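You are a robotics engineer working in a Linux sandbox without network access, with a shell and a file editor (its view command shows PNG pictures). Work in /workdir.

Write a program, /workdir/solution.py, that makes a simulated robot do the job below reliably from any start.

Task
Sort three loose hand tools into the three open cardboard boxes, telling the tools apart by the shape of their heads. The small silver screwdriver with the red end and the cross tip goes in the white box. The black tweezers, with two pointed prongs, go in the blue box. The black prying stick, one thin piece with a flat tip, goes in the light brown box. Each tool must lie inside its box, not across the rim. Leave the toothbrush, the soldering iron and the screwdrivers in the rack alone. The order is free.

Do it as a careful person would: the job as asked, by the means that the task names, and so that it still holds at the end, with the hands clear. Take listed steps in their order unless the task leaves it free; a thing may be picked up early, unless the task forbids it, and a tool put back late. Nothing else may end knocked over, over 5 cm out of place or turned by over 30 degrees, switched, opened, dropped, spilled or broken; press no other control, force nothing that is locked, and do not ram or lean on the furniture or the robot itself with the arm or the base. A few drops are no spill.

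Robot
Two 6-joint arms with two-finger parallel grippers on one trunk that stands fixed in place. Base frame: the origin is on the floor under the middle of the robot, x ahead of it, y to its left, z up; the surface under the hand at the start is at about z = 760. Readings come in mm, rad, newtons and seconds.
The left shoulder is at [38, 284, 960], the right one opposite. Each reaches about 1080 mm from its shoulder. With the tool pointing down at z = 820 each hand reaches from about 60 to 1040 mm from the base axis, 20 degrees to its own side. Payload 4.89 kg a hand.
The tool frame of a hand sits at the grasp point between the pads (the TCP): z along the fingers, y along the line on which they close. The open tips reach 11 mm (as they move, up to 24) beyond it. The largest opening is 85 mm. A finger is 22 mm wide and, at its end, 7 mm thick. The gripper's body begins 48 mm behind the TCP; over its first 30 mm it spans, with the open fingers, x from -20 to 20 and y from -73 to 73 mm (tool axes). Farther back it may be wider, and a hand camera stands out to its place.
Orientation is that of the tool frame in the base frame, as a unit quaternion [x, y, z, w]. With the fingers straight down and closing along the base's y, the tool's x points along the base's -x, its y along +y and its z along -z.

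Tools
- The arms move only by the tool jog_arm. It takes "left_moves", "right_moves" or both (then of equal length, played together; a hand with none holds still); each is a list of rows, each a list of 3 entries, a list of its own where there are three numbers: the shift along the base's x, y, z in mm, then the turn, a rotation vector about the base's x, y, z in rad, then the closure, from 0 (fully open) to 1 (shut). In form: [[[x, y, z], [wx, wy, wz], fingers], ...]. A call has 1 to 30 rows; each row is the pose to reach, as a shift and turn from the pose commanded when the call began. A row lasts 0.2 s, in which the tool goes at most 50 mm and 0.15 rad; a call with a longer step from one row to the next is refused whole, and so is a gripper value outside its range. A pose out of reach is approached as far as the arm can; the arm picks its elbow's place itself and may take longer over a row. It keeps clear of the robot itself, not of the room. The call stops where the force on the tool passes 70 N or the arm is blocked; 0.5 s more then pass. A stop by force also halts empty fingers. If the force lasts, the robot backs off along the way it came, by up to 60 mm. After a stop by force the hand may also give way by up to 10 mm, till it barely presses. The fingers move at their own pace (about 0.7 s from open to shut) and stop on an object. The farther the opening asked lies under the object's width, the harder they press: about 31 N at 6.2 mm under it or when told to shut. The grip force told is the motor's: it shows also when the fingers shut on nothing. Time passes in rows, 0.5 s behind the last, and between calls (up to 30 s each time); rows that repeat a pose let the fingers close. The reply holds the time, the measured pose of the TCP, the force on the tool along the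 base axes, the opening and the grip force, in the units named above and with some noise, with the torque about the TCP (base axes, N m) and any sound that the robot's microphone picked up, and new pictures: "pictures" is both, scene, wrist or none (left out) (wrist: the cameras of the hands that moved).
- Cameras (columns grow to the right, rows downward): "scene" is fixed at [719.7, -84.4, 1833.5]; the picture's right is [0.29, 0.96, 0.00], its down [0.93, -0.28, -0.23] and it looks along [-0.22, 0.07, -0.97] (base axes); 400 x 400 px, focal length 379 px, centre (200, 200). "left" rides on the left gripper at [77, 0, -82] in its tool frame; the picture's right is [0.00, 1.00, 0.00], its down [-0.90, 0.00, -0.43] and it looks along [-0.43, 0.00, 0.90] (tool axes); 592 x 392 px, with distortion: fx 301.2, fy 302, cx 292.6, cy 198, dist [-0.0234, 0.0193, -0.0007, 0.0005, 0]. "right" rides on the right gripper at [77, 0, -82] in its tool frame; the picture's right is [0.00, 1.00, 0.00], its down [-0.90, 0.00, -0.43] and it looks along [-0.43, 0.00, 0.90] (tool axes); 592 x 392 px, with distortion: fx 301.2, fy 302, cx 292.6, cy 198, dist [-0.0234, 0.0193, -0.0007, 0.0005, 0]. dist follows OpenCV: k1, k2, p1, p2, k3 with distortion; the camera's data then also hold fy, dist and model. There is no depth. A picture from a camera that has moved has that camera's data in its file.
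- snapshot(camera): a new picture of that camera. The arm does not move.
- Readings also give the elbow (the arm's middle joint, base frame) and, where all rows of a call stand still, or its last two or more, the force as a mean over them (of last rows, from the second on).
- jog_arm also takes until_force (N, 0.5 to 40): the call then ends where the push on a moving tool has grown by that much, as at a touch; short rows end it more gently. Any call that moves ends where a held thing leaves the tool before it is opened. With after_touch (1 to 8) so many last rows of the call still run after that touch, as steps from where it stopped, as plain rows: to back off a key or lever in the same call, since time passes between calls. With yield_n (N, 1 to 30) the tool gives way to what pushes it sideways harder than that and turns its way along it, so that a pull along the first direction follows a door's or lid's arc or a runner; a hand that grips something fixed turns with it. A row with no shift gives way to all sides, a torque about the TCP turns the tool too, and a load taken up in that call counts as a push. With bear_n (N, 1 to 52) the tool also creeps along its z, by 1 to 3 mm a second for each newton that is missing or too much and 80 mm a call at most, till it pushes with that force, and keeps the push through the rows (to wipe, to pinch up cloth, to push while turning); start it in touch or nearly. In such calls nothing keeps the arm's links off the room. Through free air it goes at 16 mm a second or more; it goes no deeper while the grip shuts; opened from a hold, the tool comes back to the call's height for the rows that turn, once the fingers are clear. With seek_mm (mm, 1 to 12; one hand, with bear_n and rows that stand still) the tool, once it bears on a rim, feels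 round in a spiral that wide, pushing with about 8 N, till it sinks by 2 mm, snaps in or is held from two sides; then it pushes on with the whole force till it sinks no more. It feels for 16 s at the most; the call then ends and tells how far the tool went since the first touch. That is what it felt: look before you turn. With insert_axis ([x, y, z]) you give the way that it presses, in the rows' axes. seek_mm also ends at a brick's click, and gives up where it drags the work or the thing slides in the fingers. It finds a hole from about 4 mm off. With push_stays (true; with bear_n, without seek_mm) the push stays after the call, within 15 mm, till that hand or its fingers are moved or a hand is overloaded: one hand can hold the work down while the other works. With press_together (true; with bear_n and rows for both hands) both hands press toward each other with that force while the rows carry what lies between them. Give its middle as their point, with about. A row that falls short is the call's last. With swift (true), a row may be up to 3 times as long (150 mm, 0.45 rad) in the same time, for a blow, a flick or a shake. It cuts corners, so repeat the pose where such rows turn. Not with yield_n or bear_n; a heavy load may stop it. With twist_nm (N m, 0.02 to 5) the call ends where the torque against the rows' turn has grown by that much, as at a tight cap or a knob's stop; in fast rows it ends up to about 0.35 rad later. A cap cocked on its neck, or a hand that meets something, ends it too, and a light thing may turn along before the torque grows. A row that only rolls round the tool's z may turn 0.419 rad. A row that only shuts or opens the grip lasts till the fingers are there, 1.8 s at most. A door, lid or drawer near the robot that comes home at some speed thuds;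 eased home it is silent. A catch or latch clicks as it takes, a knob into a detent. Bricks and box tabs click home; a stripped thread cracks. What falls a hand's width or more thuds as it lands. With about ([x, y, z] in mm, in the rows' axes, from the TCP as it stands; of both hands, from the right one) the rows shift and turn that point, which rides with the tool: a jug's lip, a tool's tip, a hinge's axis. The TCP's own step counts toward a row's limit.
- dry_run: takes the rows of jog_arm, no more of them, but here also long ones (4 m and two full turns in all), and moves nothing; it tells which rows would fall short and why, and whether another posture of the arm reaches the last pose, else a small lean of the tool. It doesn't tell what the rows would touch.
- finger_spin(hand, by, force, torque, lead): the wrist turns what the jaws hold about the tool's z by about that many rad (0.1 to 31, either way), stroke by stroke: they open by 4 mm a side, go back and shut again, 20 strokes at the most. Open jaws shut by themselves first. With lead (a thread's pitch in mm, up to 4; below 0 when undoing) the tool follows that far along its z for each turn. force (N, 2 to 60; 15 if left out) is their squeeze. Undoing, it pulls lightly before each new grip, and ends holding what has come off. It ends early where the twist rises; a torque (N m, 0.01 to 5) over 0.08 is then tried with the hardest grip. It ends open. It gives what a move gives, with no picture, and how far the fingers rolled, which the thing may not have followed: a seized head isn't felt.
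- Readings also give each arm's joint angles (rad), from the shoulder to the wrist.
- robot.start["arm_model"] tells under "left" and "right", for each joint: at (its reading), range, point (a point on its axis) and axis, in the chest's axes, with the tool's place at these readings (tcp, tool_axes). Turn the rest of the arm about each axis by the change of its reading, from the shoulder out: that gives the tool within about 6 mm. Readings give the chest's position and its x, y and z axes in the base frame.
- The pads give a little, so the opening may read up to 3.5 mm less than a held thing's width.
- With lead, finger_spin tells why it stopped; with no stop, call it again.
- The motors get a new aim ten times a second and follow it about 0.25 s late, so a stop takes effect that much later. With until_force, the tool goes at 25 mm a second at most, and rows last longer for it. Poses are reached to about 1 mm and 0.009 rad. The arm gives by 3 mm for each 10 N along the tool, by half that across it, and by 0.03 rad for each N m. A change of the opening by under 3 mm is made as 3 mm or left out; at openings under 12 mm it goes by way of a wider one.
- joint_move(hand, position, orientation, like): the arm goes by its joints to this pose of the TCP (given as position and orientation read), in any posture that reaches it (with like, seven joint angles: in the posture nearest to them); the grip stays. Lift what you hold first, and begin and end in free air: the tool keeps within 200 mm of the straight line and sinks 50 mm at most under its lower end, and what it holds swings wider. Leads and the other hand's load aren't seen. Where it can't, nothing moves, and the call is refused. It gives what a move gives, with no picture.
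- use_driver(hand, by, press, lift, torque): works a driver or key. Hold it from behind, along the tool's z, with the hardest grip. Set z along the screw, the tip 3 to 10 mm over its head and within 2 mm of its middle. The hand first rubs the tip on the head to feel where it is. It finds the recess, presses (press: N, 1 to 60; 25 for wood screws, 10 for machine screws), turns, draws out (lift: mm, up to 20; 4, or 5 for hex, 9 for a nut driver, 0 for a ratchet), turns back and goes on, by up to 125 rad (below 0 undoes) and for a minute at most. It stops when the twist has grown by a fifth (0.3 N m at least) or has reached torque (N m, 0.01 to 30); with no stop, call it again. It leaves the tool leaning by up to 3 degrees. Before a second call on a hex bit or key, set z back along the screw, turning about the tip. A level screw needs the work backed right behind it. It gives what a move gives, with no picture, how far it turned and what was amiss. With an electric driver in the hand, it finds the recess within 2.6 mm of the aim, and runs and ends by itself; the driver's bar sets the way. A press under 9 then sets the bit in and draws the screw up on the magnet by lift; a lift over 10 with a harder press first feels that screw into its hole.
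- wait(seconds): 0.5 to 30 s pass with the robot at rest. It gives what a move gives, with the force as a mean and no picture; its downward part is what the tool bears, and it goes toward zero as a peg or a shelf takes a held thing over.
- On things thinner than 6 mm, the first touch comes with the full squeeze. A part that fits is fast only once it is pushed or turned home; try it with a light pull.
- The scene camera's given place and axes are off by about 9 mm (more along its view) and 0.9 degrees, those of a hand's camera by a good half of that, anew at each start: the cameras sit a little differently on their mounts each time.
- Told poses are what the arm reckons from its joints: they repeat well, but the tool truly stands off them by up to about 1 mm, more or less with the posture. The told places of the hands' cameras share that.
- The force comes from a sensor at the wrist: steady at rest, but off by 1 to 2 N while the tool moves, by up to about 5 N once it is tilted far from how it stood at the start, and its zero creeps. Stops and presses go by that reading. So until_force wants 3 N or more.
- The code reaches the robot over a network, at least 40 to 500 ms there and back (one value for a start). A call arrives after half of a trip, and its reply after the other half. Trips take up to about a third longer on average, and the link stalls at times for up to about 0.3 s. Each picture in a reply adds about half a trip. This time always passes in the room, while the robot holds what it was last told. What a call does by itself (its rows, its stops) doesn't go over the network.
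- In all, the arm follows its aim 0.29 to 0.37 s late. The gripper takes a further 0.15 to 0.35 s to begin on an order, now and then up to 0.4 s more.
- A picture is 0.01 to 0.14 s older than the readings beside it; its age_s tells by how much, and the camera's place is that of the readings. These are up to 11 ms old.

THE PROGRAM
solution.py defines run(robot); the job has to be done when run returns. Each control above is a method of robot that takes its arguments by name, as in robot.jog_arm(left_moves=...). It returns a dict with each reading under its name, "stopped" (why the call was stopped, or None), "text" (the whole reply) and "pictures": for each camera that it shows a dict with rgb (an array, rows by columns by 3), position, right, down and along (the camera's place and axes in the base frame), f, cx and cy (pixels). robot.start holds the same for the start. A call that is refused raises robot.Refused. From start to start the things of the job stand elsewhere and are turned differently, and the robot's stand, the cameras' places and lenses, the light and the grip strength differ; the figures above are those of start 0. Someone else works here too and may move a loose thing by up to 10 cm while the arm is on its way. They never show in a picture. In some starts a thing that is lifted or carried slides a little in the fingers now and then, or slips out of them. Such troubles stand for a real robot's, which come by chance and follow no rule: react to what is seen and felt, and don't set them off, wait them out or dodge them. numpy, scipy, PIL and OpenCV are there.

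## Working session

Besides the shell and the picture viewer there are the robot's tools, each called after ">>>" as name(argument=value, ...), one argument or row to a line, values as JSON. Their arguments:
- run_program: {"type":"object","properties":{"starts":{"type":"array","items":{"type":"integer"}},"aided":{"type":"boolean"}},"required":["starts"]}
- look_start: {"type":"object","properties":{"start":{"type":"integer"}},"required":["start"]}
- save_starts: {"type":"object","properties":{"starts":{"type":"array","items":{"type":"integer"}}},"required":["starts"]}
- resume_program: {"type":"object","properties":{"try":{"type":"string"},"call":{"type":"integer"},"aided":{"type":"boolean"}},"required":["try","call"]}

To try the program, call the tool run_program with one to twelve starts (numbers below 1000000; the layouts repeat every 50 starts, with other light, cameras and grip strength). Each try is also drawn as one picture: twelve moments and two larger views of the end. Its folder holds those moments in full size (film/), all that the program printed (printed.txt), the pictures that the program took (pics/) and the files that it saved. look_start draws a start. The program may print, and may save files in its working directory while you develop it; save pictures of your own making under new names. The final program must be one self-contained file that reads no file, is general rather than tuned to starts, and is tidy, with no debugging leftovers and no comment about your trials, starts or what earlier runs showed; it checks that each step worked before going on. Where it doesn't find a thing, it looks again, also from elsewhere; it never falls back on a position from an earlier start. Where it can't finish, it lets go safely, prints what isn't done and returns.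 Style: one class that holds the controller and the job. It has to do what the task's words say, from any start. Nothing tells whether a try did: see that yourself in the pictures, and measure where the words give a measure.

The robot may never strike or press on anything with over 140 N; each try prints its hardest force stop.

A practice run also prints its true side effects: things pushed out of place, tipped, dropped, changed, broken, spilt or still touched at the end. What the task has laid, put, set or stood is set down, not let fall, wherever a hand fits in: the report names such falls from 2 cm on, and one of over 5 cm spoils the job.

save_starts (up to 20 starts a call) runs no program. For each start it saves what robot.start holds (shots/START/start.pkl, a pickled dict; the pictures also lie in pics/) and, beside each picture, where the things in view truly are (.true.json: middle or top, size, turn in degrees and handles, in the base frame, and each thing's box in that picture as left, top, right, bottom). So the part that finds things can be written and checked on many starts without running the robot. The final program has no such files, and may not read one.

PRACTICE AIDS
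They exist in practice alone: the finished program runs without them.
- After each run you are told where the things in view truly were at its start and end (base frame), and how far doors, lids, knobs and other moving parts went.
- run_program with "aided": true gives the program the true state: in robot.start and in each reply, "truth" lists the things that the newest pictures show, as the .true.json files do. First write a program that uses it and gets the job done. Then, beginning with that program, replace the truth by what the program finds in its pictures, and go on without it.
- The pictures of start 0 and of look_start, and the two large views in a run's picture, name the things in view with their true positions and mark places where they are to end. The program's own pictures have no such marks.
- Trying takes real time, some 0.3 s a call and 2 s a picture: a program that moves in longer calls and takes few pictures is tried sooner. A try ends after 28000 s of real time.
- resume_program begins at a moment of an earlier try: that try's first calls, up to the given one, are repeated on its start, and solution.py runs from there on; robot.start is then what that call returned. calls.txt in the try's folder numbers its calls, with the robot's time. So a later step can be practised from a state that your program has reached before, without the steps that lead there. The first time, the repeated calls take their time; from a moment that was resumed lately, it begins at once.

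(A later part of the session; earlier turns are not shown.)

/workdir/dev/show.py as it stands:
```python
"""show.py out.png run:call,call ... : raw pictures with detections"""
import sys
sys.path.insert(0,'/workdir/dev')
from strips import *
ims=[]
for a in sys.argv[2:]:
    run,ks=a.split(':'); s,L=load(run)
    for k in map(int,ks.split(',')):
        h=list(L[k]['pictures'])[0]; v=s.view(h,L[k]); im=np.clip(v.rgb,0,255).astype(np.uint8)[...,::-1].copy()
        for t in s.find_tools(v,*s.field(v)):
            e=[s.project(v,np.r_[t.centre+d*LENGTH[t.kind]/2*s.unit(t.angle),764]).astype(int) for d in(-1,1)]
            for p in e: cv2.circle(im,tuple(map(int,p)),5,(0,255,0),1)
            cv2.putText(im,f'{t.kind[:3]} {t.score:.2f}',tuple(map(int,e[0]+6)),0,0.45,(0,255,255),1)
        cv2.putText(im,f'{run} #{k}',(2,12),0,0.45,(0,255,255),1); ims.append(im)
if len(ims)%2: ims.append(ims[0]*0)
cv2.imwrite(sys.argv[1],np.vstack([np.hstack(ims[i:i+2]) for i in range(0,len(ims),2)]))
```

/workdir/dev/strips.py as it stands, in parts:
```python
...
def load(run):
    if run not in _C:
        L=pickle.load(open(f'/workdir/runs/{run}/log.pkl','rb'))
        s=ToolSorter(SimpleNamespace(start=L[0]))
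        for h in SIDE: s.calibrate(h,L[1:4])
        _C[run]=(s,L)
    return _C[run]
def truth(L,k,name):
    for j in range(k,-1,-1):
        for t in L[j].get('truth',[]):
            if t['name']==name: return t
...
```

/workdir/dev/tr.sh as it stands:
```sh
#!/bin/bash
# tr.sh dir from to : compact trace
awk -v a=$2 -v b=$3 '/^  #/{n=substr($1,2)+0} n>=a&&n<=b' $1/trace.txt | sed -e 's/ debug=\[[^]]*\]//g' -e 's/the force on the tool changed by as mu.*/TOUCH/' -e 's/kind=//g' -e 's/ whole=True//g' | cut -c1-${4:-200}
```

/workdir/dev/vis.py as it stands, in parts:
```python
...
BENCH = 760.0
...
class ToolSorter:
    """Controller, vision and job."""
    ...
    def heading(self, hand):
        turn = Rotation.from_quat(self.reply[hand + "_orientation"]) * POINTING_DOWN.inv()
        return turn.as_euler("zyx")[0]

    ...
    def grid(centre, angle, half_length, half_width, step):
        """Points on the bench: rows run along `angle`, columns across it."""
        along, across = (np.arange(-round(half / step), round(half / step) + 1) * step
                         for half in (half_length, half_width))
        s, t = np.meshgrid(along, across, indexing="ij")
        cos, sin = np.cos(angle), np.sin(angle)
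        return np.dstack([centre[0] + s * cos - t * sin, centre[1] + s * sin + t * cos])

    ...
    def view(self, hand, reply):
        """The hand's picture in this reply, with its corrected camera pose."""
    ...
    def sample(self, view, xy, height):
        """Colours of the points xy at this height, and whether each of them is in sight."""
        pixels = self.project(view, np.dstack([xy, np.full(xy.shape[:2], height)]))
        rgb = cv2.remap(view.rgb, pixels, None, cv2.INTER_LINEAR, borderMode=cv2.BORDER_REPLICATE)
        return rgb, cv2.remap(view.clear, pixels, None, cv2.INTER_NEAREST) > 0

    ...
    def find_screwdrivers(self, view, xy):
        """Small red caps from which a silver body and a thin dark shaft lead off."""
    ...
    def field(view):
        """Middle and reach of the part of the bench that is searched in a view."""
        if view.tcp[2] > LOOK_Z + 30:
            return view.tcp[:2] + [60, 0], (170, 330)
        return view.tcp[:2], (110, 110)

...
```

View /tmp/a.png

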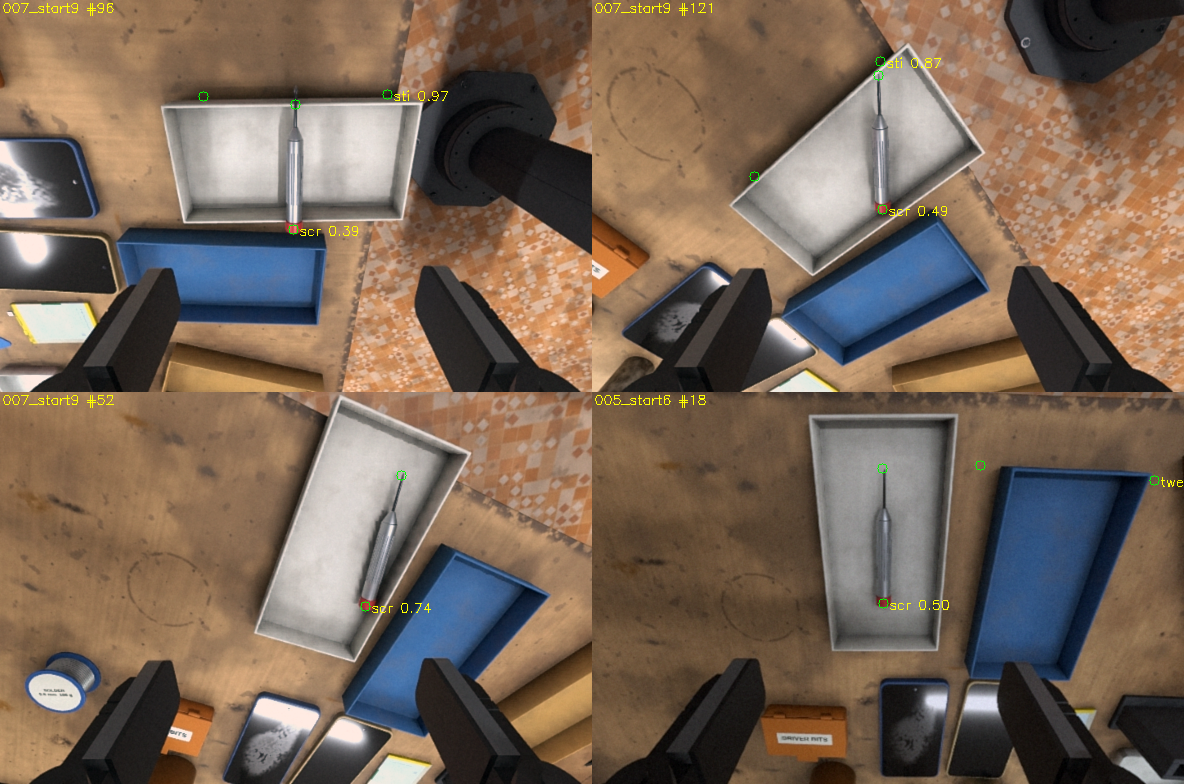

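```bash
cd /workdir && dev/tr.sh runs/007_start9 52 62 170 | grep -v "rise\|pick \[\|draw_clear \[\|blue"; dev/tr.sh runs/007_start9 14 26 170 | grep "truth\|draw_clear r\|plan"; dev/tr.sh runs/007_start1 51 54 170
```

```text
  #52 inspect right 157.5 [644.8, -214.7, 934.2] w 85.1 pic 
       truth cross screwdriver [616.0, -147.0, 770.0] -75.0 91 [760.0, 780.0]
  find_tools [[644.8,-214.7],[110,110]] -> [<screwdriver angle=3.40 score=0.74 centre=[619.2,-144.0]>]
  #53 inspect right 159.8 [619.4, -144.1, 935.3] w 85.1 pic 
       truth cross screwdriver [616.0, -147.0, 770.0] -75.0 91 [760.0, 780.0]
  find_tools [[619.4,-144.1],[110,110]] -> [<screwdriver angle=3.13 score=0.63 centre=[618.8,-131.5]>]
  #54 inspect right 162.3 [618.8, -131.4, 935.0] w 85.1 pic 
       truth cross screwdriver [616.0, -147.0, 770.0] -75.0 91 [760.0, 780.0]
  find_tools [[618.8,-131.4],[110,110]] -> [<screwdriver angle=3.12 score=0.55 centre=[618.4,-132.3]>]
  see_box [white] -> <centre=[630.5,-173.2] angle=0.05 seen=1.00 score=0.93>
  plan_grasp [] -> <place=[632.3,-135.8] along=-14.0 spare=-14.3 free_side=1.00 opening=22.0 merit=-14.4>
  #55 draw_clear right 166.3 [631.5, -139.5, 935.7] w 0.0  
  #56 draw_clear right 173.4 [631.0, -139.0, 808.9] w 0.0  (right hand): TOUCH
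  #58 inspect right 180.2 [618.6, -132.4, 934.9] w 85.1 pic 
       truth cross screwdriver [617.0, -147.0, 770.0] -75.0 91 [760.0, 780.0]
  find_tools [[618.6,-132.4],[110,110]] -> [<screwdriver angle=3.13 score=0.58 centre=[618.3,-132.4]>]
  see_box [white] -> <centre=[630.5,-173.2] angle=0.05 seen=1.00 score=0.92>
  plan_grasp [] -> <place=[632.3,-135.8] along=-14.0 spare=-14.2 free_side=1.00 opening=22.0 merit=-14.3>
  #59 draw_clear right 184.2 [631.3, -139.2, 934.9] w 0.0  
  #60 draw_clear right 191.3 [632.0, -138.9, 809.0] w 0.0  (right hand): TOUCH
  #62 inspect right 198.1 [618.5, -132.3, 935.4] w 85.1 pic 
       truth cross screwdriver [617.0, -147.0, 770.0] -75.0 91 [760.0, 780.0]
  find_tools [[618.5,-132.3],[110,110]] -> [<screwdriver angle=3.13 score=0.59 centre=[619.0,-132.2]>]
  see_box [white] -> <centre=[631.0,-172.8] angle=0.05 seen=1.00 score=0.94>
  plan_grasp [] -> <place=[633.0,-135.6] along=-14.0 spare=-13.9 free_side=1.00 opening=22.0 merit=-14.0>
       truth cross screwdriver [635.0, -231.0, 766.0] 94.0 91 [756.0, 776.0]
  plan_grasp [] -> <place=[650.4,-230.0] along=-14.0 spare=-13.6 free_side=1.00 opening=22.0 merit=-13.7>
  #16 draw_clear right 52.4 [649.2, -233.5, 934.4] w 0.0  
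  #17 draw_clear right 59.4 [649.8, -233.4, 803.8] w 0.0  
  #18 draw_clear right 61.1 [648.7, -233.3, 796.3] w 0.0  right hand): TOUCH
  #19 draw_clear right 64.0 [649.5, -257.3, 795.1] w 0.0  
       truth cross screwdriver [634.0, -240.0, 766.0] 95.0 91 [757.0, 776.0]
       truth cross screwdriver [634.0, -240.0, 766.0] 95.0 91 [757.0, 776.0]
  plan_grasp [] -> <place=[648.0,-241.4] along=-12.0 spare=-1.70 free_side=1.00 opening=22.0 merit=-1.80>
  #23 draw_clear right 76.8 [649.2, -245.1, 935.3] w 0.0  
  #24 draw_clear right 83.8 [649.9, -244.7, 803.5] w 0.0  
  #25 draw_clear right 85.4 [648.8, -245.2, 796.4] w 0.0  right hand): TOUCH
  #26 draw_clear right 88.2 [651.5, -268.8, 794.3] w 0.0  
  #51 inspect left 138.7 [689.9, 96.4, 935.1] w 85.2 pic 
       truth nylon spudger [687.0, 96.0, 787.0] 25.0 0 [785.0, 790.0]
  find_tools [[689.9,96.4],[110,110]] -> [<stick centre=[694.4,99.1] angle=0.43 score=1.06>]
  see_box [brown] -> <centre=[690.5,50.2] angle=0.00 seen=0.97 score=0.87>
  plan_grasp [] -> <place=[731.1,119.8] along=42.0 spare=-1.81 free_side=1.00 opening=15.5 merit=-6.01>
  #52 draw_clear left 142.4 [690.2, 108.5, 934.5] w 0.0  
  #53 draw_clear left 149.1 [690.7, 108.3, 813.8] w 0.0  (left hand): TOUCH
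  draw_clear [left] -> None
  pick [left,stick] -> None
  #54 rise left 151.2 [690.0, 108.4, 935.2] w 0.0  
```

```bash
cd /workdir && python3 dev/strips.py /tmp/a.png 007_start9:d:5,15,53,54,40,96,121,144 005_start6:d:5,18 006_start17:d:5,18 006_start4:d:5,18 >/dev/null; echo ok
```

```text
okTraceback (most recent call last):
  File "/workdir/dev/strips.py", line 23, in <module>
    h=list(L[k]['pictures'])[0]; v=s.view(h,L[k]); t=truth(L,k,name)
      ~~~~~~~~~~~~~~~~~~~~~~^^^
IndexError: list index out of range
```

View /tmp/a.png

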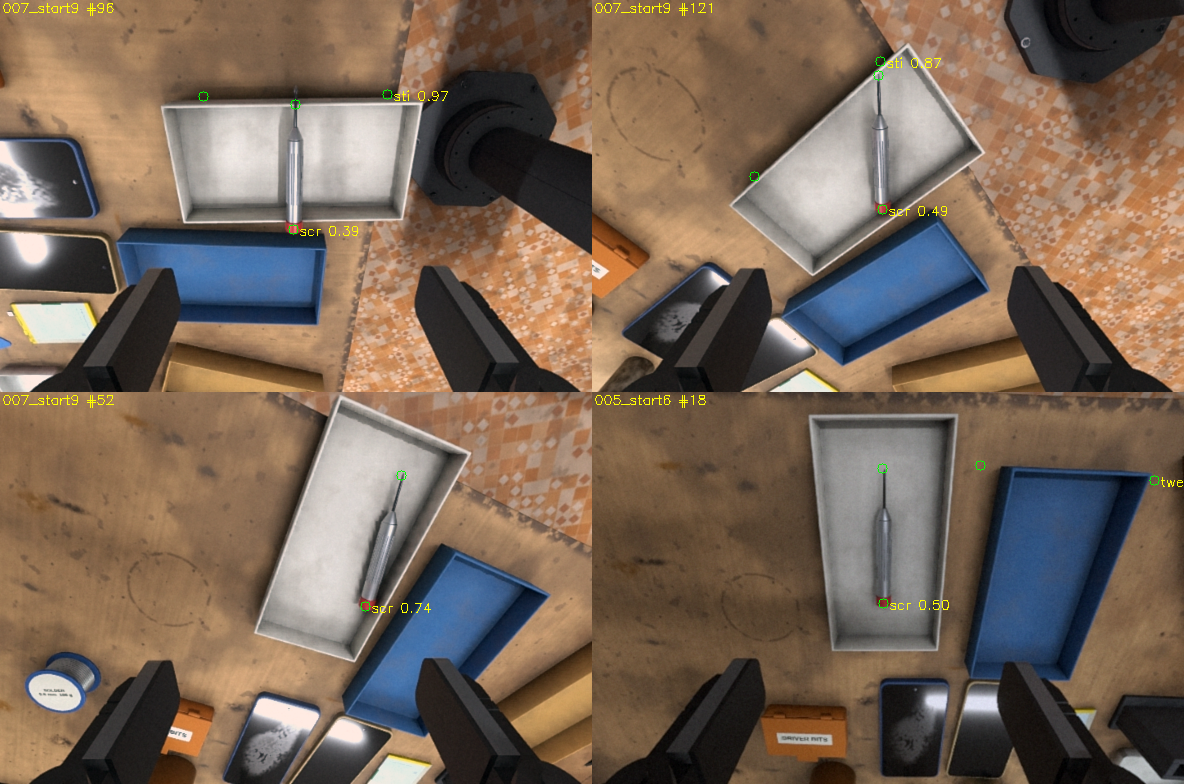

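```bash
cd /workdir && sed -i "s/            h=list(L\[k\]\['pictures'\])\[0\]; v=s.view(h,L\[k\]); t=/            while not L[k].get('pictures'): k+=1\n            h=list(L[k]['pictures'])[0]; v=s.view(h,L[k]); t=/" dev/strips.py && python3 dev/strips.py /tmp/b.png 007_start9:d:5,15,53,54,40,96,121,144 005_start6:d:5,18 006_start17:d:5,17 006_start4:d:5,17 && echo ok
```

```text
ok
```

View /tmp/b.png

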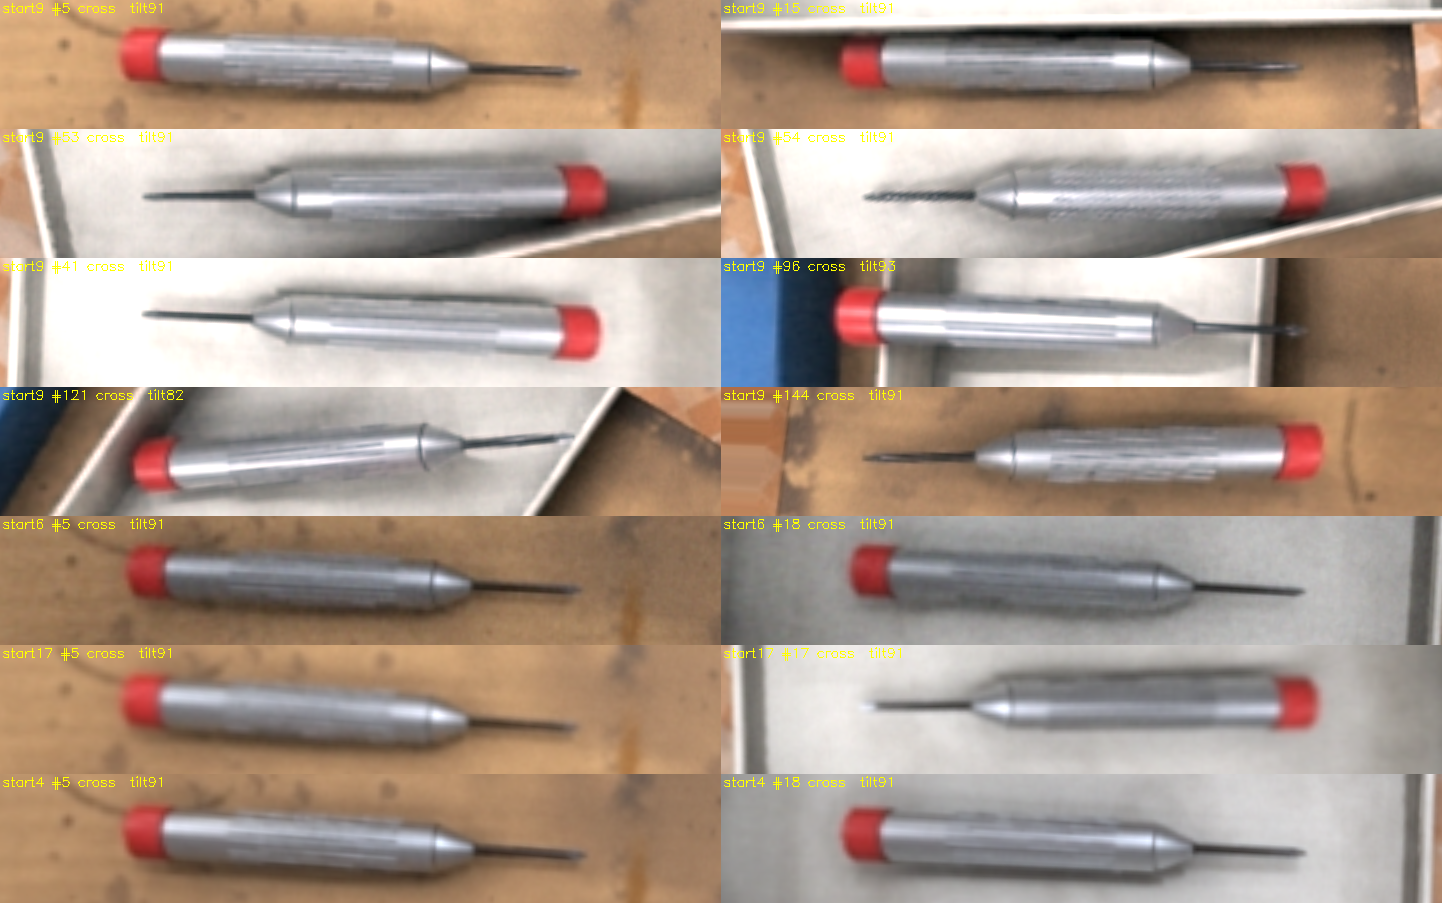

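```bash
cd /workdir && cat > dev/t4.py <<'E'
import sys,glob,os,collections
sys.path.insert(0,'/workdir/dev')
from strips import *
from multiprocessing import Pool
def feats(self,view,cap):
    angles = np.radians(np.arange(0, 360, 0.5))
    along = np.column_stack([np.cos(angles), np.sin(angles)])[:, None]
    across = along[..., ::-1] * [-1, 1]
    s=np.arange(10,142,2.0)
    spokes = cap + along * s[:, None]
    return {t:self.sample(view, spokes + across * t, BENCH + 7) for t in (-10,-4,-3,-2,0,2,3,4,10)}
def one(run):
    s,L=load(run); out=[]; seen=set()
    for k,l in enumerate(L):
        if k==0 or not l.get('pictures') or 'truth' not in l: continue
        for h in l['pictures']:
            if h=='scene' or l[h+'_gripper_width']<28: continue
            v=s.view(h,l); tr=truth(L,k,'cross screwdriver')
            key=(h,tuple(np.round(v.tcp/10)),round(s.heading(h),1),str(tr and tr['centre']))
            if key in seen: continue
            seen.add(key)
            caps=[]; s.trace_screwdriver=lambda view,cap:caps.append(cap)
            c,r=s.field(v); s.find_screwdrivers(v,s.grid(c,0,r[0]+75,r[1]+75,1.5))
            for cap in caps:
                d=np.array(tr['centre'][:2])-cap if tr else np.array([999,0])
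                a=np.degrees(np.arctan2(d[1],d[0]))%360 if 30<np.linalg.norm(d)<75 else None
                f=feats(s,v,cap)
                out.append((run,k,v.tcp[2],a,{t:(np.clip(x[0],0,255).astype(np.float16),x[1]) for t,x in f.items()}))
    return out
if __name__=='__main__':
    runs=[os.path.basename(r) for a in sys.argv[1:] for r in sorted(glob.glob('/workdir/runs/'+a)) if os.path.exists(r+'/log.pkl')]
    R=sum(Pool(2).map(one,runs),[]); pickle.dump(R,open('/tmp/t4.pkl','wb')); print(len(R),sum(r[3] is None for r in R))
E
python3 dev/t4.py '00[4567]_start*'
cat > /tmp/e.py <<'E'
import sys,pickle,numpy as np
sys.path.insert(0,'/workdir/dev')
from vis import *
R=pickle.load(open('/tmp/t4.pkl','rb')); s=np.arange(10,142,2.0); A=np.arange(0,360,.5); col=ToolSorter.colour
def sec(x,a,b): return x[:,(s>=a)&(s<b)].mean(1)
def scores(F):
    C=lambda *ts: col(np.mean([F[t][0].astype(np.float32) for t in ts],0))
    w,y,b=C(-4,-2,0,2,4); clear=np.all([F[t][1] for t in(-4,0,4)],0)
    con=np.minimum(np.minimum(*(np.hypot(w-C(t)[0],(b-C(t)[2])/2) for t in(-10,10))),0.5)
    silver=sec((abs(w)<0.33)&(b>3.9)&clear,10,68)>0.75
    ridge=np.clip(np.minimum(C(-3)[2],C(3)[2])-C(0)[2],0,0.4)*clear
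    old=(sec(con,10,68)+sec(ridge,84,104))*silver
    body=sec(con,10,68)-sec(con*clear,88,120); shaft=sec(ridge,86,104)-np.maximum(sec(ridge,50,74),sec(ridge,124,142))
    step=np.clip(b-C(0)[2],-1,1)
    return dict(old=old,new=(body+shaft)*silver,new2=(sec(con,10,68)+2*shaft)*silver,new3=(body+2*shaft)*silver)
res={}
for run,k,z,a,F in R:
    for n,sc in scores(F).items():
        near=np.zeros(720,bool) if a is None else abs((A-a+180)%360-180)<7
        res.setdefault(n,[]).append((sc[near].max() if a is not None else np.nan,sc[~near].max(),run,k,z))
for n,v in res.items():
    t=np.array([x[:2] for x in v]); ok=~np.isnan(t[:,0])
    print(n,'true',np.round(np.percentile(t[ok,0],[0,2,5,10,50]),2),'false caps max',t[~ok,1].max().round(2))
    print('   worst',[(x[2][2:],x[3],int(x[4]),round(float(x[0]),2),round(float(x[1]),2)) for x in sorted([x for x in v if not np.isnan(x[0])],key=lambda x:x[0]-x[1])[:9]])
E
python3 /tmp/e.py
```

```text
188 2
old true [0.12 0.38 0.42 0.49 0.85] false caps max 0.49
   worst [('7_start9', 53, 935, 0.49, 0.58), ('7_start9', 70, 934, 0.54, 0.59), ('7_start9', 58, 934, 0.54, 0.57), ('7_start9', 62, 935, 0.54, 0.56), ('7_start9', 78, 935, 0.54, 0.56), ('4_start11', 15, 1050, 0.12, 0.12), ('7_start9', 54, 935, 0.54, 0.52), ('6_start9', 49, 934, 0.18, 0.1), ('7_start9', 87, 831, 0.41, 0.32)]
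new true [0.1  0.31 0.34 0.39 0.77] false caps max 0.39
   worst [('4_start11', 15, 1050, 0.1, 0.1), ('7_start9', 70, 934, 0.45, 0.43), ('7_start9', 58, 934, 0.44, 0.42), ('7_start9', 78, 935, 0.45, 0.41), ('7_start9', 62, 935, 0.46, 0.41), ('6_start9', 49, 934, 0.15, 0.09), ('7_start9', 87, 831, 0.31, 0.24), ('7_start9', 53, 935, 0.41, 0.34), ('7_start9', 54, 935, 0.45, 0.36)]
new2 true [0.1  0.63 0.8  0.88 1.2 ] false caps max 0.65
   worst [('4_start11', 15, 1050, 0.1, 0.13), ('7_start9', 58, 934, 0.91, 0.94), ('7_start9', 70, 934, 0.93, 0.95), ('7_start9', 62, 935, 0.93, 0.92), ('7_start9', 78, 935, 0.93, 0.89), ('6_start9', 49, 934, 0.19, 0.14), ('7_start9', 53, 935, 0.89, 0.81), ('7_start9', 54, 935, 0.93, 0.82), ('5_start0', 46, 935, 0.88, 0.68)]
new3 true [0.1  0.57 0.69 0.78 1.13] false caps max 0.57
   worst [('4_start11', 15, 1050, 0.1, 0.1), ('7_start9', 58, 934, 0.83, 0.79), ('7_start9', 70, 934, 0.85, 0.8), ('6_start9', 49, 934, 0.19, 0.12), ('7_start9', 62, 935, 0.85, 0.77), ('7_start9', 78, 935, 0.85, 0.76), ('7_start9', 54, 935, 0.85, 0.68), ('7_start9', 53, 935, 0.81, 0.6), ('6_start9', 31, 935, 0.36, 0.11)]
```

```bash
cd /workdir && python3 - <<'E'
s=open('/tmp/e.py').read()
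a=s.index("    step=np.clip"); b=s.index("res={}")
s=s[:a]+'''    out={}
    for cl in (0.6,0.9):
      for off in (2,3):
        r=np.clip(np.minimum(C(-off)[2],C(off)[2])-C(0)[2],0,cl)*clear
        sh=sec(r,86,104)-np.maximum(sec(r,50,74),sec(r,124,142))
        out[f'c{cl}o{off}']=(body+sh)*silver
    return out
'''+s[b:]+"print([(r[0],r[1],r[2]) for r in R if r[3] is None])\n"
open('/tmp/e2.py','w').write(s.replace('[:9]','[:7]'))
E
python3 /tmp/e2.py; python3 dev/show.py /tmp/a.png 004_start11:15 006_start9:49,31 007_start9:87
```

```text
c0.6o2 true [0.1  0.26 0.41 0.49 0.69] false caps max 0.3
   worst [('4_start11', 15, 1050, 0.1, 0.11), ('6_start9', 49, 934, 0.15, 0.1), ('7_start9', 15, 935, 0.29, 0.22), ('7_start9', 96, 935, 0.24, 0.15), ('4_start10', 41, 1051, 0.19, 0.09), ('6_start9', 31, 935, 0.27, 0.1), ('4_start11', 45, 1050, 0.3, 0.09)]
c0.6o3 true [0.1  0.33 0.46 0.56 0.79] false caps max 0.44
   worst [('4_start11', 15, 1050, 0.1, 0.1), ('6_start9', 49, 934, 0.17, 0.09), ('7_start9', 96, 935, 0.33, 0.15), ('6_start9', 31, 935, 0.29, 0.1), ('7_start9', 58, 934, 0.64, 0.44), ('7_start9', 70, 934, 0.65, 0.45), ('7_start9', 15, 935, 0.39, 0.17)]
c0.9o2 true [0.1  0.26 0.41 0.5  0.83] false caps max 0.3
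   worst [('4_start11', 15, 1050, 0.1, 0.11), ('6_start9', 49, 934, 0.15, 0.1), ('7_start9', 15, 935, 0.29, 0.22), ('7_start9', 96, 935, 0.24, 0.15), ('4_start10', 41, 1051, 0.19, 0.09), ('6_start9', 31, 935, 0.27, 0.1), ('4_start11', 45, 1050, 0.3, 0.09)]
c0.9o3 true [0.1  0.33 0.48 0.6  0.89] false caps max 0.49
   worst [('4_start11', 15, 1050, 0.1, 0.1), ('6_start9', 49, 934, 0.17, 0.09), ('7_start9', 96, 935, 0.33, 0.15), ('6_start9', 31, 935, 0.32, 0.1), ('7_start9', 15, 935, 0.39, 0.17), ('4_start10', 41, 1051, 0.32, 0.1), ('7_start9', 58, 934, 0.74, 0.44)]
[('007_start9', 94, np.float64(827.0)), ('007_start9', 98, np.float64(832.6))]
```

View /tmp/a.png

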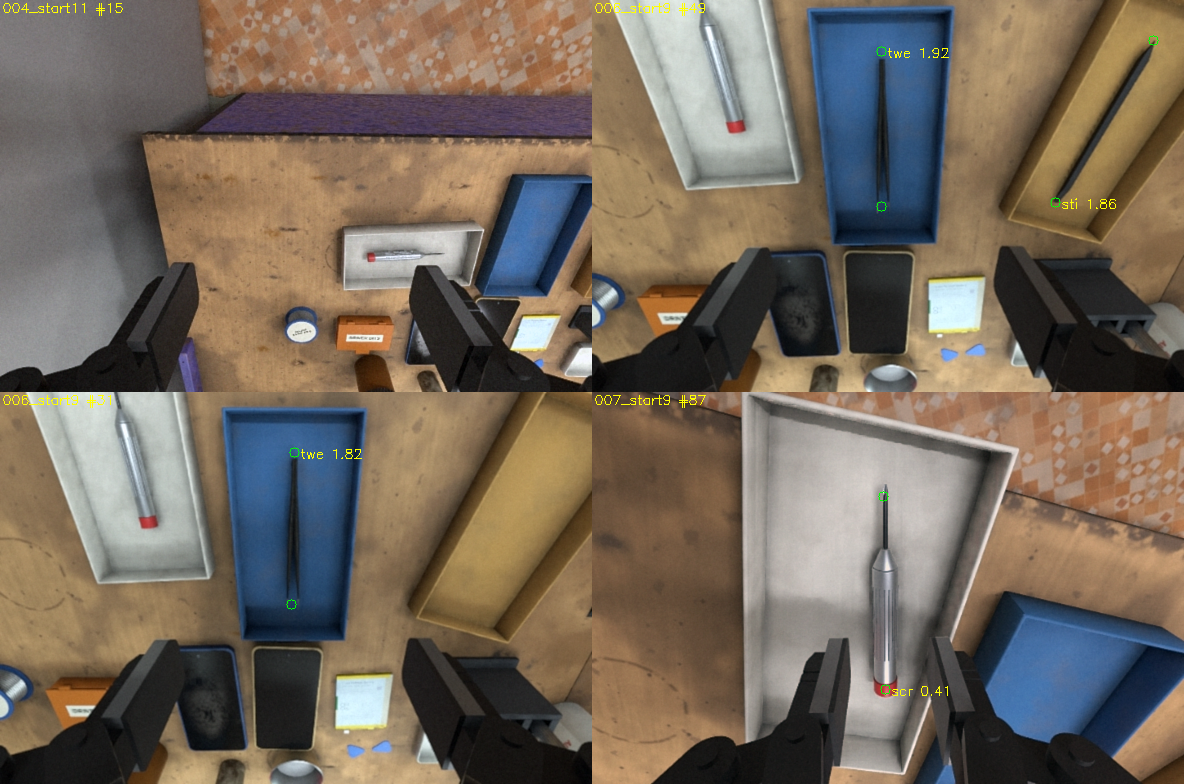

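```bash
cd /workdir && cat > /tmp/c.py <<'E'
import json,glob,numpy as np,pickle,os
def things(s):
    T={}
    for f in glob.glob(f'/workdir/shots/{s}/pics/*.true.json'):
        d=json.load(open(f))
        for t in (d if isinstance(d,list) else d['things']): T[t['name']]=t
    return T
# static scene relative to the rack
ST={}
def add(T):
    r=T.get('screwdriver rack') ; sd=T.get('flat screwdriver')
    o=np.array(r['centre'][:2]) if r else np.array(sd['centre'][:2])-[2,13] if sd else None
    if o is None: return None
    for n,t in T.items():
        if 'size' in t and n not in('tweezers','nylon spudger','cross screwdriver') and 'box' not in n:
            ST[(n,tuple(np.round((np.array(t['centre'][:2])-o)/20)))]=(np.array(t['centre'][:2])-o,t)
    return o
S={s:things(s) for s in range(30)}; O={s:add(S[s]) for s in S}
poses=[(f's{s}',n,np.array(S[s][n]['centre'][:2])-O[s],S[s][n]['yaw']) for s in S if O[s] is not None for n in('tweezers','nylon spudger') if n in S[s]]
for r in glob.glob('/workdir/runs/00[456]_*/log.pkl'):
    s=int(r.split('start')[1].split('/')[0]); L=pickle.load(open(r,'rb')); last={}
    for l in L:
        for t in l.get('truth',[]):
            add({x['name']:x for x in l['truth']})
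            n=t['name']
            if n in('tweezers','nylon spudger') and t['centre'][2]<764.5 and n in S[s] and np.linalg.norm(np.subtract(t['centre'],S[s][n]['centre']))>15 and n not in last:
                last[n]=1; poses.append((f'moved{s}',n,np.array(t['centre'][:2])-O[s],t['yaw']))
for k,(c,t) in sorted(ST.items(),key=lambda x:x[1][0][0]):
    if c[0]<130 and c[1]>-130: print(k[0],c,t['size'],t['yaw'],t['foot_top_z'][1])
def pts(c,t):
    sz=t['size']; a=np.radians(t['yaw']); u=np.array([np.cos(a),np.sin(a)]); v=np.array([-u[1],u[0]])
    return np.array([c+i*sz[0]/2*u+j*sz[1]/2*v for i in np.linspace(-1,1,21) for j in np.linspace(-1,1,21)])
out=[]
for tag,n,c,yaw in poses:
    a=np.radians(yaw); R=np.array([[np.cos(a),-np.sin(a)],[np.sin(a),np.cos(a)]]); best=(999,'')
    for k,(p,t) in ST.items():
        top=t['foot_top_z'][1]; q=np.abs((pts(p,t)-c)@R)
        for z,hx,hy in((760,11,25),(800,16,45),(825,20,65),(865,38,65)):
            if top>z:
                d=np.linalg.norm(np.maximum(q-[hx,hy],0),axis=1).min()
                if d<best[0]: best=(d,k[0])
    out.append((round(best[0]),tag,n[:5],best[1],tuple(c),yaw))
for o in sorted(out)[:12]: print(*o)
print(len(out),'poses; moved:',[(o[0],o[1]) for o in out if o[1][0]=='m'])
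E
python3 /tmp/c.py | sed 's/np.float64//g'
```

```text
Traceback (most recent call last):
  File "/tmp/c.py", line 27, in <module>
    last[n]=1; poses.append((f'moved{s}',n,np.array(t['centre'][:2])-O[s],t['yaw']))
                                           ~~~~~~~~~~~~~~~~~~~~~~~~~^~~~~
TypeError: unsupported operand type(s) for -: 'float' and 'NoneType'
```

```bash
cd /workdir && sed -i 's/^S={s:things(s) for s in range(30)}; O=.*/S={s:things(s) for s in range(30)}; O={s:add(S[s]) for s in S}\nfor s in S:\n    if O[s] is None and "cross screwdriver" in S[s]: O[s]=np.array(S[s]["cross screwdriver"]["centre"][:2])+[171,477]/' /tmp/c.py && python3 /tmp/c.py | sed 's/np.float64//g'
```

```text
screwdriver rack [0. 0.] [108.0, 50.0, 68.0] 90.0 828.0
three-wing screwdriver [ 2. 37.] [14.0, 13.0, 112.0] 90.0 878.0
flat screwdriver [ 2. 13.] [14.0, 13.0, 112.0] 90.0 878.0
star screwdriver [  2. -11.] [14.0, 13.0, 112.0] 90.0 878.0
soldering iron [ 10. 298.] [178.0, 18.0, 17.0] 90.0 806.0
iron rest [ 10. 325.] [130.0, 50.0, 42.0] 90.0 802.0
replacement battery [  40. -105.] [62.0, 84.0, 4.0] 93.0 764.0
alcohol refill bottle [ 65. 130.] [54.0, 54.0, 115.0] 30.0 875.0
bottle cap [ 65. 130.] [35.0, 34.0, 13.0] 30.0 878.0
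bottle cap [ 95. 210.] [35.0, 34.0, 13.0] 30.0 898.0
distilled water bottle [ 95. 210.] [60.0, 60.0, 135.0] 30.0 895.0
parts tray [95. 20.] [100.0, 75.0, 14.0] 90.0 774.0
soldering station [120. 448.] [100.0, 125.0, 75.0] 0.0 835.0
opening pick [121. -71.] [22.0, 24.0, 1.0] -160.0 761.0
opening pick [ 126. -106.] [22.0, 24.0, 1.0] 130.0 761.0
0 s16 nylon alcohol refill bottle ((-25.0), (142.0)) 67.0
0 s25 tweez iron rest ((-59.0), (332.0)) 75.0
9 s23 nylon iron rest ((-46.0), (213.0)) -11.0
10 moved10 tweez alcohol refill bottle ((-48.0), (113.0)) 128.0
15 s22 tweez screwdriver rack ((-82.0), (111.0)) -141.0
20 s19 nylon screwdriver rack ((-64.0), (79.0)) 177.0
24 s14 nylon soldering iron ((-60.0), (205.0)) -31.0
24 s29 tweez screwdriver rack ((-68.0), (91.0)) -1.0
26 s12 tweez alcohol refill bottle ((-64.0), (149.0)) -107.0
31 s17 nylon iron rest ((-92.0), (330.0)) -86.0
34 s24 nylon alcohol refill bottle ((-61.0), (197.0)) 36.0
36 s18 nylon iron rest ((-95.0), (411.0)) 101.0
67 poses; moved: [(59, 'moved1'), (136, 'moved4'), (44, 'moved18'), (55, 'moved10'), (62, 'moved4'), (132, 'moved6'), (10, 'moved10')]
```

```bash
cd /workdir && python3 - <<'E'
import pickle,numpy as np
for r in('006_start16','007_start9'):
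  L=pickle.load(open(f'runs/{r}/log.pkl','rb')); n=0
  for k,l in enumerate(L):
    if l.get('stopped') and n<5:
        h='left' if 'left' in l['stopped'][:30] else 'right'; n+=1
        print(k,l['tag'],h,L[k-1][h+'_force'],L[k-1][h+'_torque'],'->',l[h+'_force'],l[h+'_torque'])
print(L[8]['stopped'])
E
```

```text
8 pick right [-0.4, -0.3, 0.6] [0.04, -0.04, 0.02] -> [-0.2, -0.4, 1.6] [0.05, -0.04, 0.01]
15 deliver right [-0.2, -0.1, -0.2] [0.01, -0.05, -0.01] -> [0.0, 0.3, 1.3] [0.0, -0.04, 0.03]
23 pick left [0.2, 0.3, 0.0] [-0.04, 0.02, -0.01] -> [0.1, 0.3, 0.6] [-0.05, -0.02, 0.0]
29 deliver left [-0.8, 0.2, -0.1] [-0.04, -0.11, 0.0] -> [0.0, 0.2, 1.3] [-0.04, 0.05, 0.01]
36 pick left [0.3, 0.2, 0.3] [-0.03, 0.06, 0.01] -> [-0.6, 0.3, 1.5] [-0.01, -0.04, 0.0]
8 pick right [-0.3, 0.1, -0.6] [-0.04, -0.05, 0.0] -> [-1.0, 0.8, 3.4] [0.01, 0.06, -0.01]
18 draw_clear right [0.3, -0.2, 0.9] [0.02, 0.04, 0.01] -> [0.6, 0.1, 0.4] [-0.02, 0.05, 0.02]
25 draw_clear right [0.0, 0.5, 0.3] [-0.08, 0.01, 0.01] -> [0.4, 0.3, 1.4] [-0.03, 0.08, 0.02]
32 pick right [-0.6, 0.5, 0.2] [-0.1, -0.09, 0.01] -> [-0.1, 0.5, 1.2] [-0.08, -0.04, 0.01]
38 deliver right [-0.1, 0.6, -0.4] [-0.1, -0.03, 0.0] -> [0.4, 0.7, 1.7] [-0.1, 0.05, 0.01]
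stopped in row 12 (right hand): the force on the tool changed by as much as was asked; the commanded pose now lies on the row's line, as far along as the tool got
```

```bash
cd /workdir && cat > dev/t5.py <<'E'
import pickle,glob,sys,numpy as np
from scipy.spatial.transform import Rotation
for a in sys.argv[1:]:
 for r in sorted(glob.glob(f'/workdir/runs/{a}/log.pkl')):
  L=pickle.load(open(r,'rb')); o=[]
  for k,l in enumerate(L):
    if l.get('stopped') and 'left the tool' in l['stopped']: o.append(f'SLIP#{k}')
    if l['tag'] in('carry',) and l.get('pictures'):
        h=list(l['pictures'])[0]
        for t in l.get('truth',[]):
            if t['name'] in('tweezers','nylon spudger','cross screwdriver') and t['centre'][2]>795:
                d=Rotation.from_quat(l[h+'_orientation']).inv().apply(np.subtract(t['centre'],l[h+'_position']))
                o.append(f"{t['name'][0]}({d[0]:.0f},{d[2]:.0f},h{t['foot_top_z'][1]-t['foot_top_z'][0]:.0f})")
  print(r.split('/')[-2],*o)
E
python3 dev/t5.py '00[56]_*'
```

```text
005_start0 c(16,17,h15) c(17,18,h15) t(2,21,h7) t(2,22,h7) n(1,23,h6) n(2,22,h5)
005_start11 c(15,18,h17) c(15,18,h17) t(0,20,h8) t(0,20,h6) n(-3,22,h5) n(-3,23,h6)
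005_start6 c(14,18,h17) c(14,18,h16) t(-5,21,h6) t(-5,20,h7) SLIP#41 n(-0,22,h6) n(-0,23,h6)
006_start1 c(13,18,h18) c(14,18,h17) t(-2,22,h7) t(-2,22,h7) n(0,23,h5) n(0,23,h6)
006_start10 c(14,17,h17) c(15,17,h16) t(-4,21,h8) t(-3,20,h7) n(-1,22,h6) n(-1,22,h5)
006_start16 c(14,18,h18) c(14,18,h18) t(-0,22,h7) t(-1,22,h8) n(1,24,h6) n(0,24,h5)
006_start17 c(15,19,h17) c(14,19,h18) t(-1,21,h8) t(-0,21,h7) n(-0,24,h6) n(-0,24,h7)
006_start18 c(15,18,h17) c(14,18,h16) t(1,22,h9) t(0,22,h9) n(-2,23,h6) n(-2,23,h5)
006_start19 c(15,18,h17) c(15,18,h15) t(1,22,h9) t(1,21,h8) n(-2,22,h5) n(-1,22,h5)
006_start4 c(15,18,h16) c(14,18,h16) t(-2,22,h7) t(-1,22,h7) n(-2,22,h5) n(-2,23,h5)
006_start9 c(15,19,h17) c(15,19,h17) t(-0,22,h8) t(1,21,h6) n(-0,22,h6) n(1,23,h5)
```

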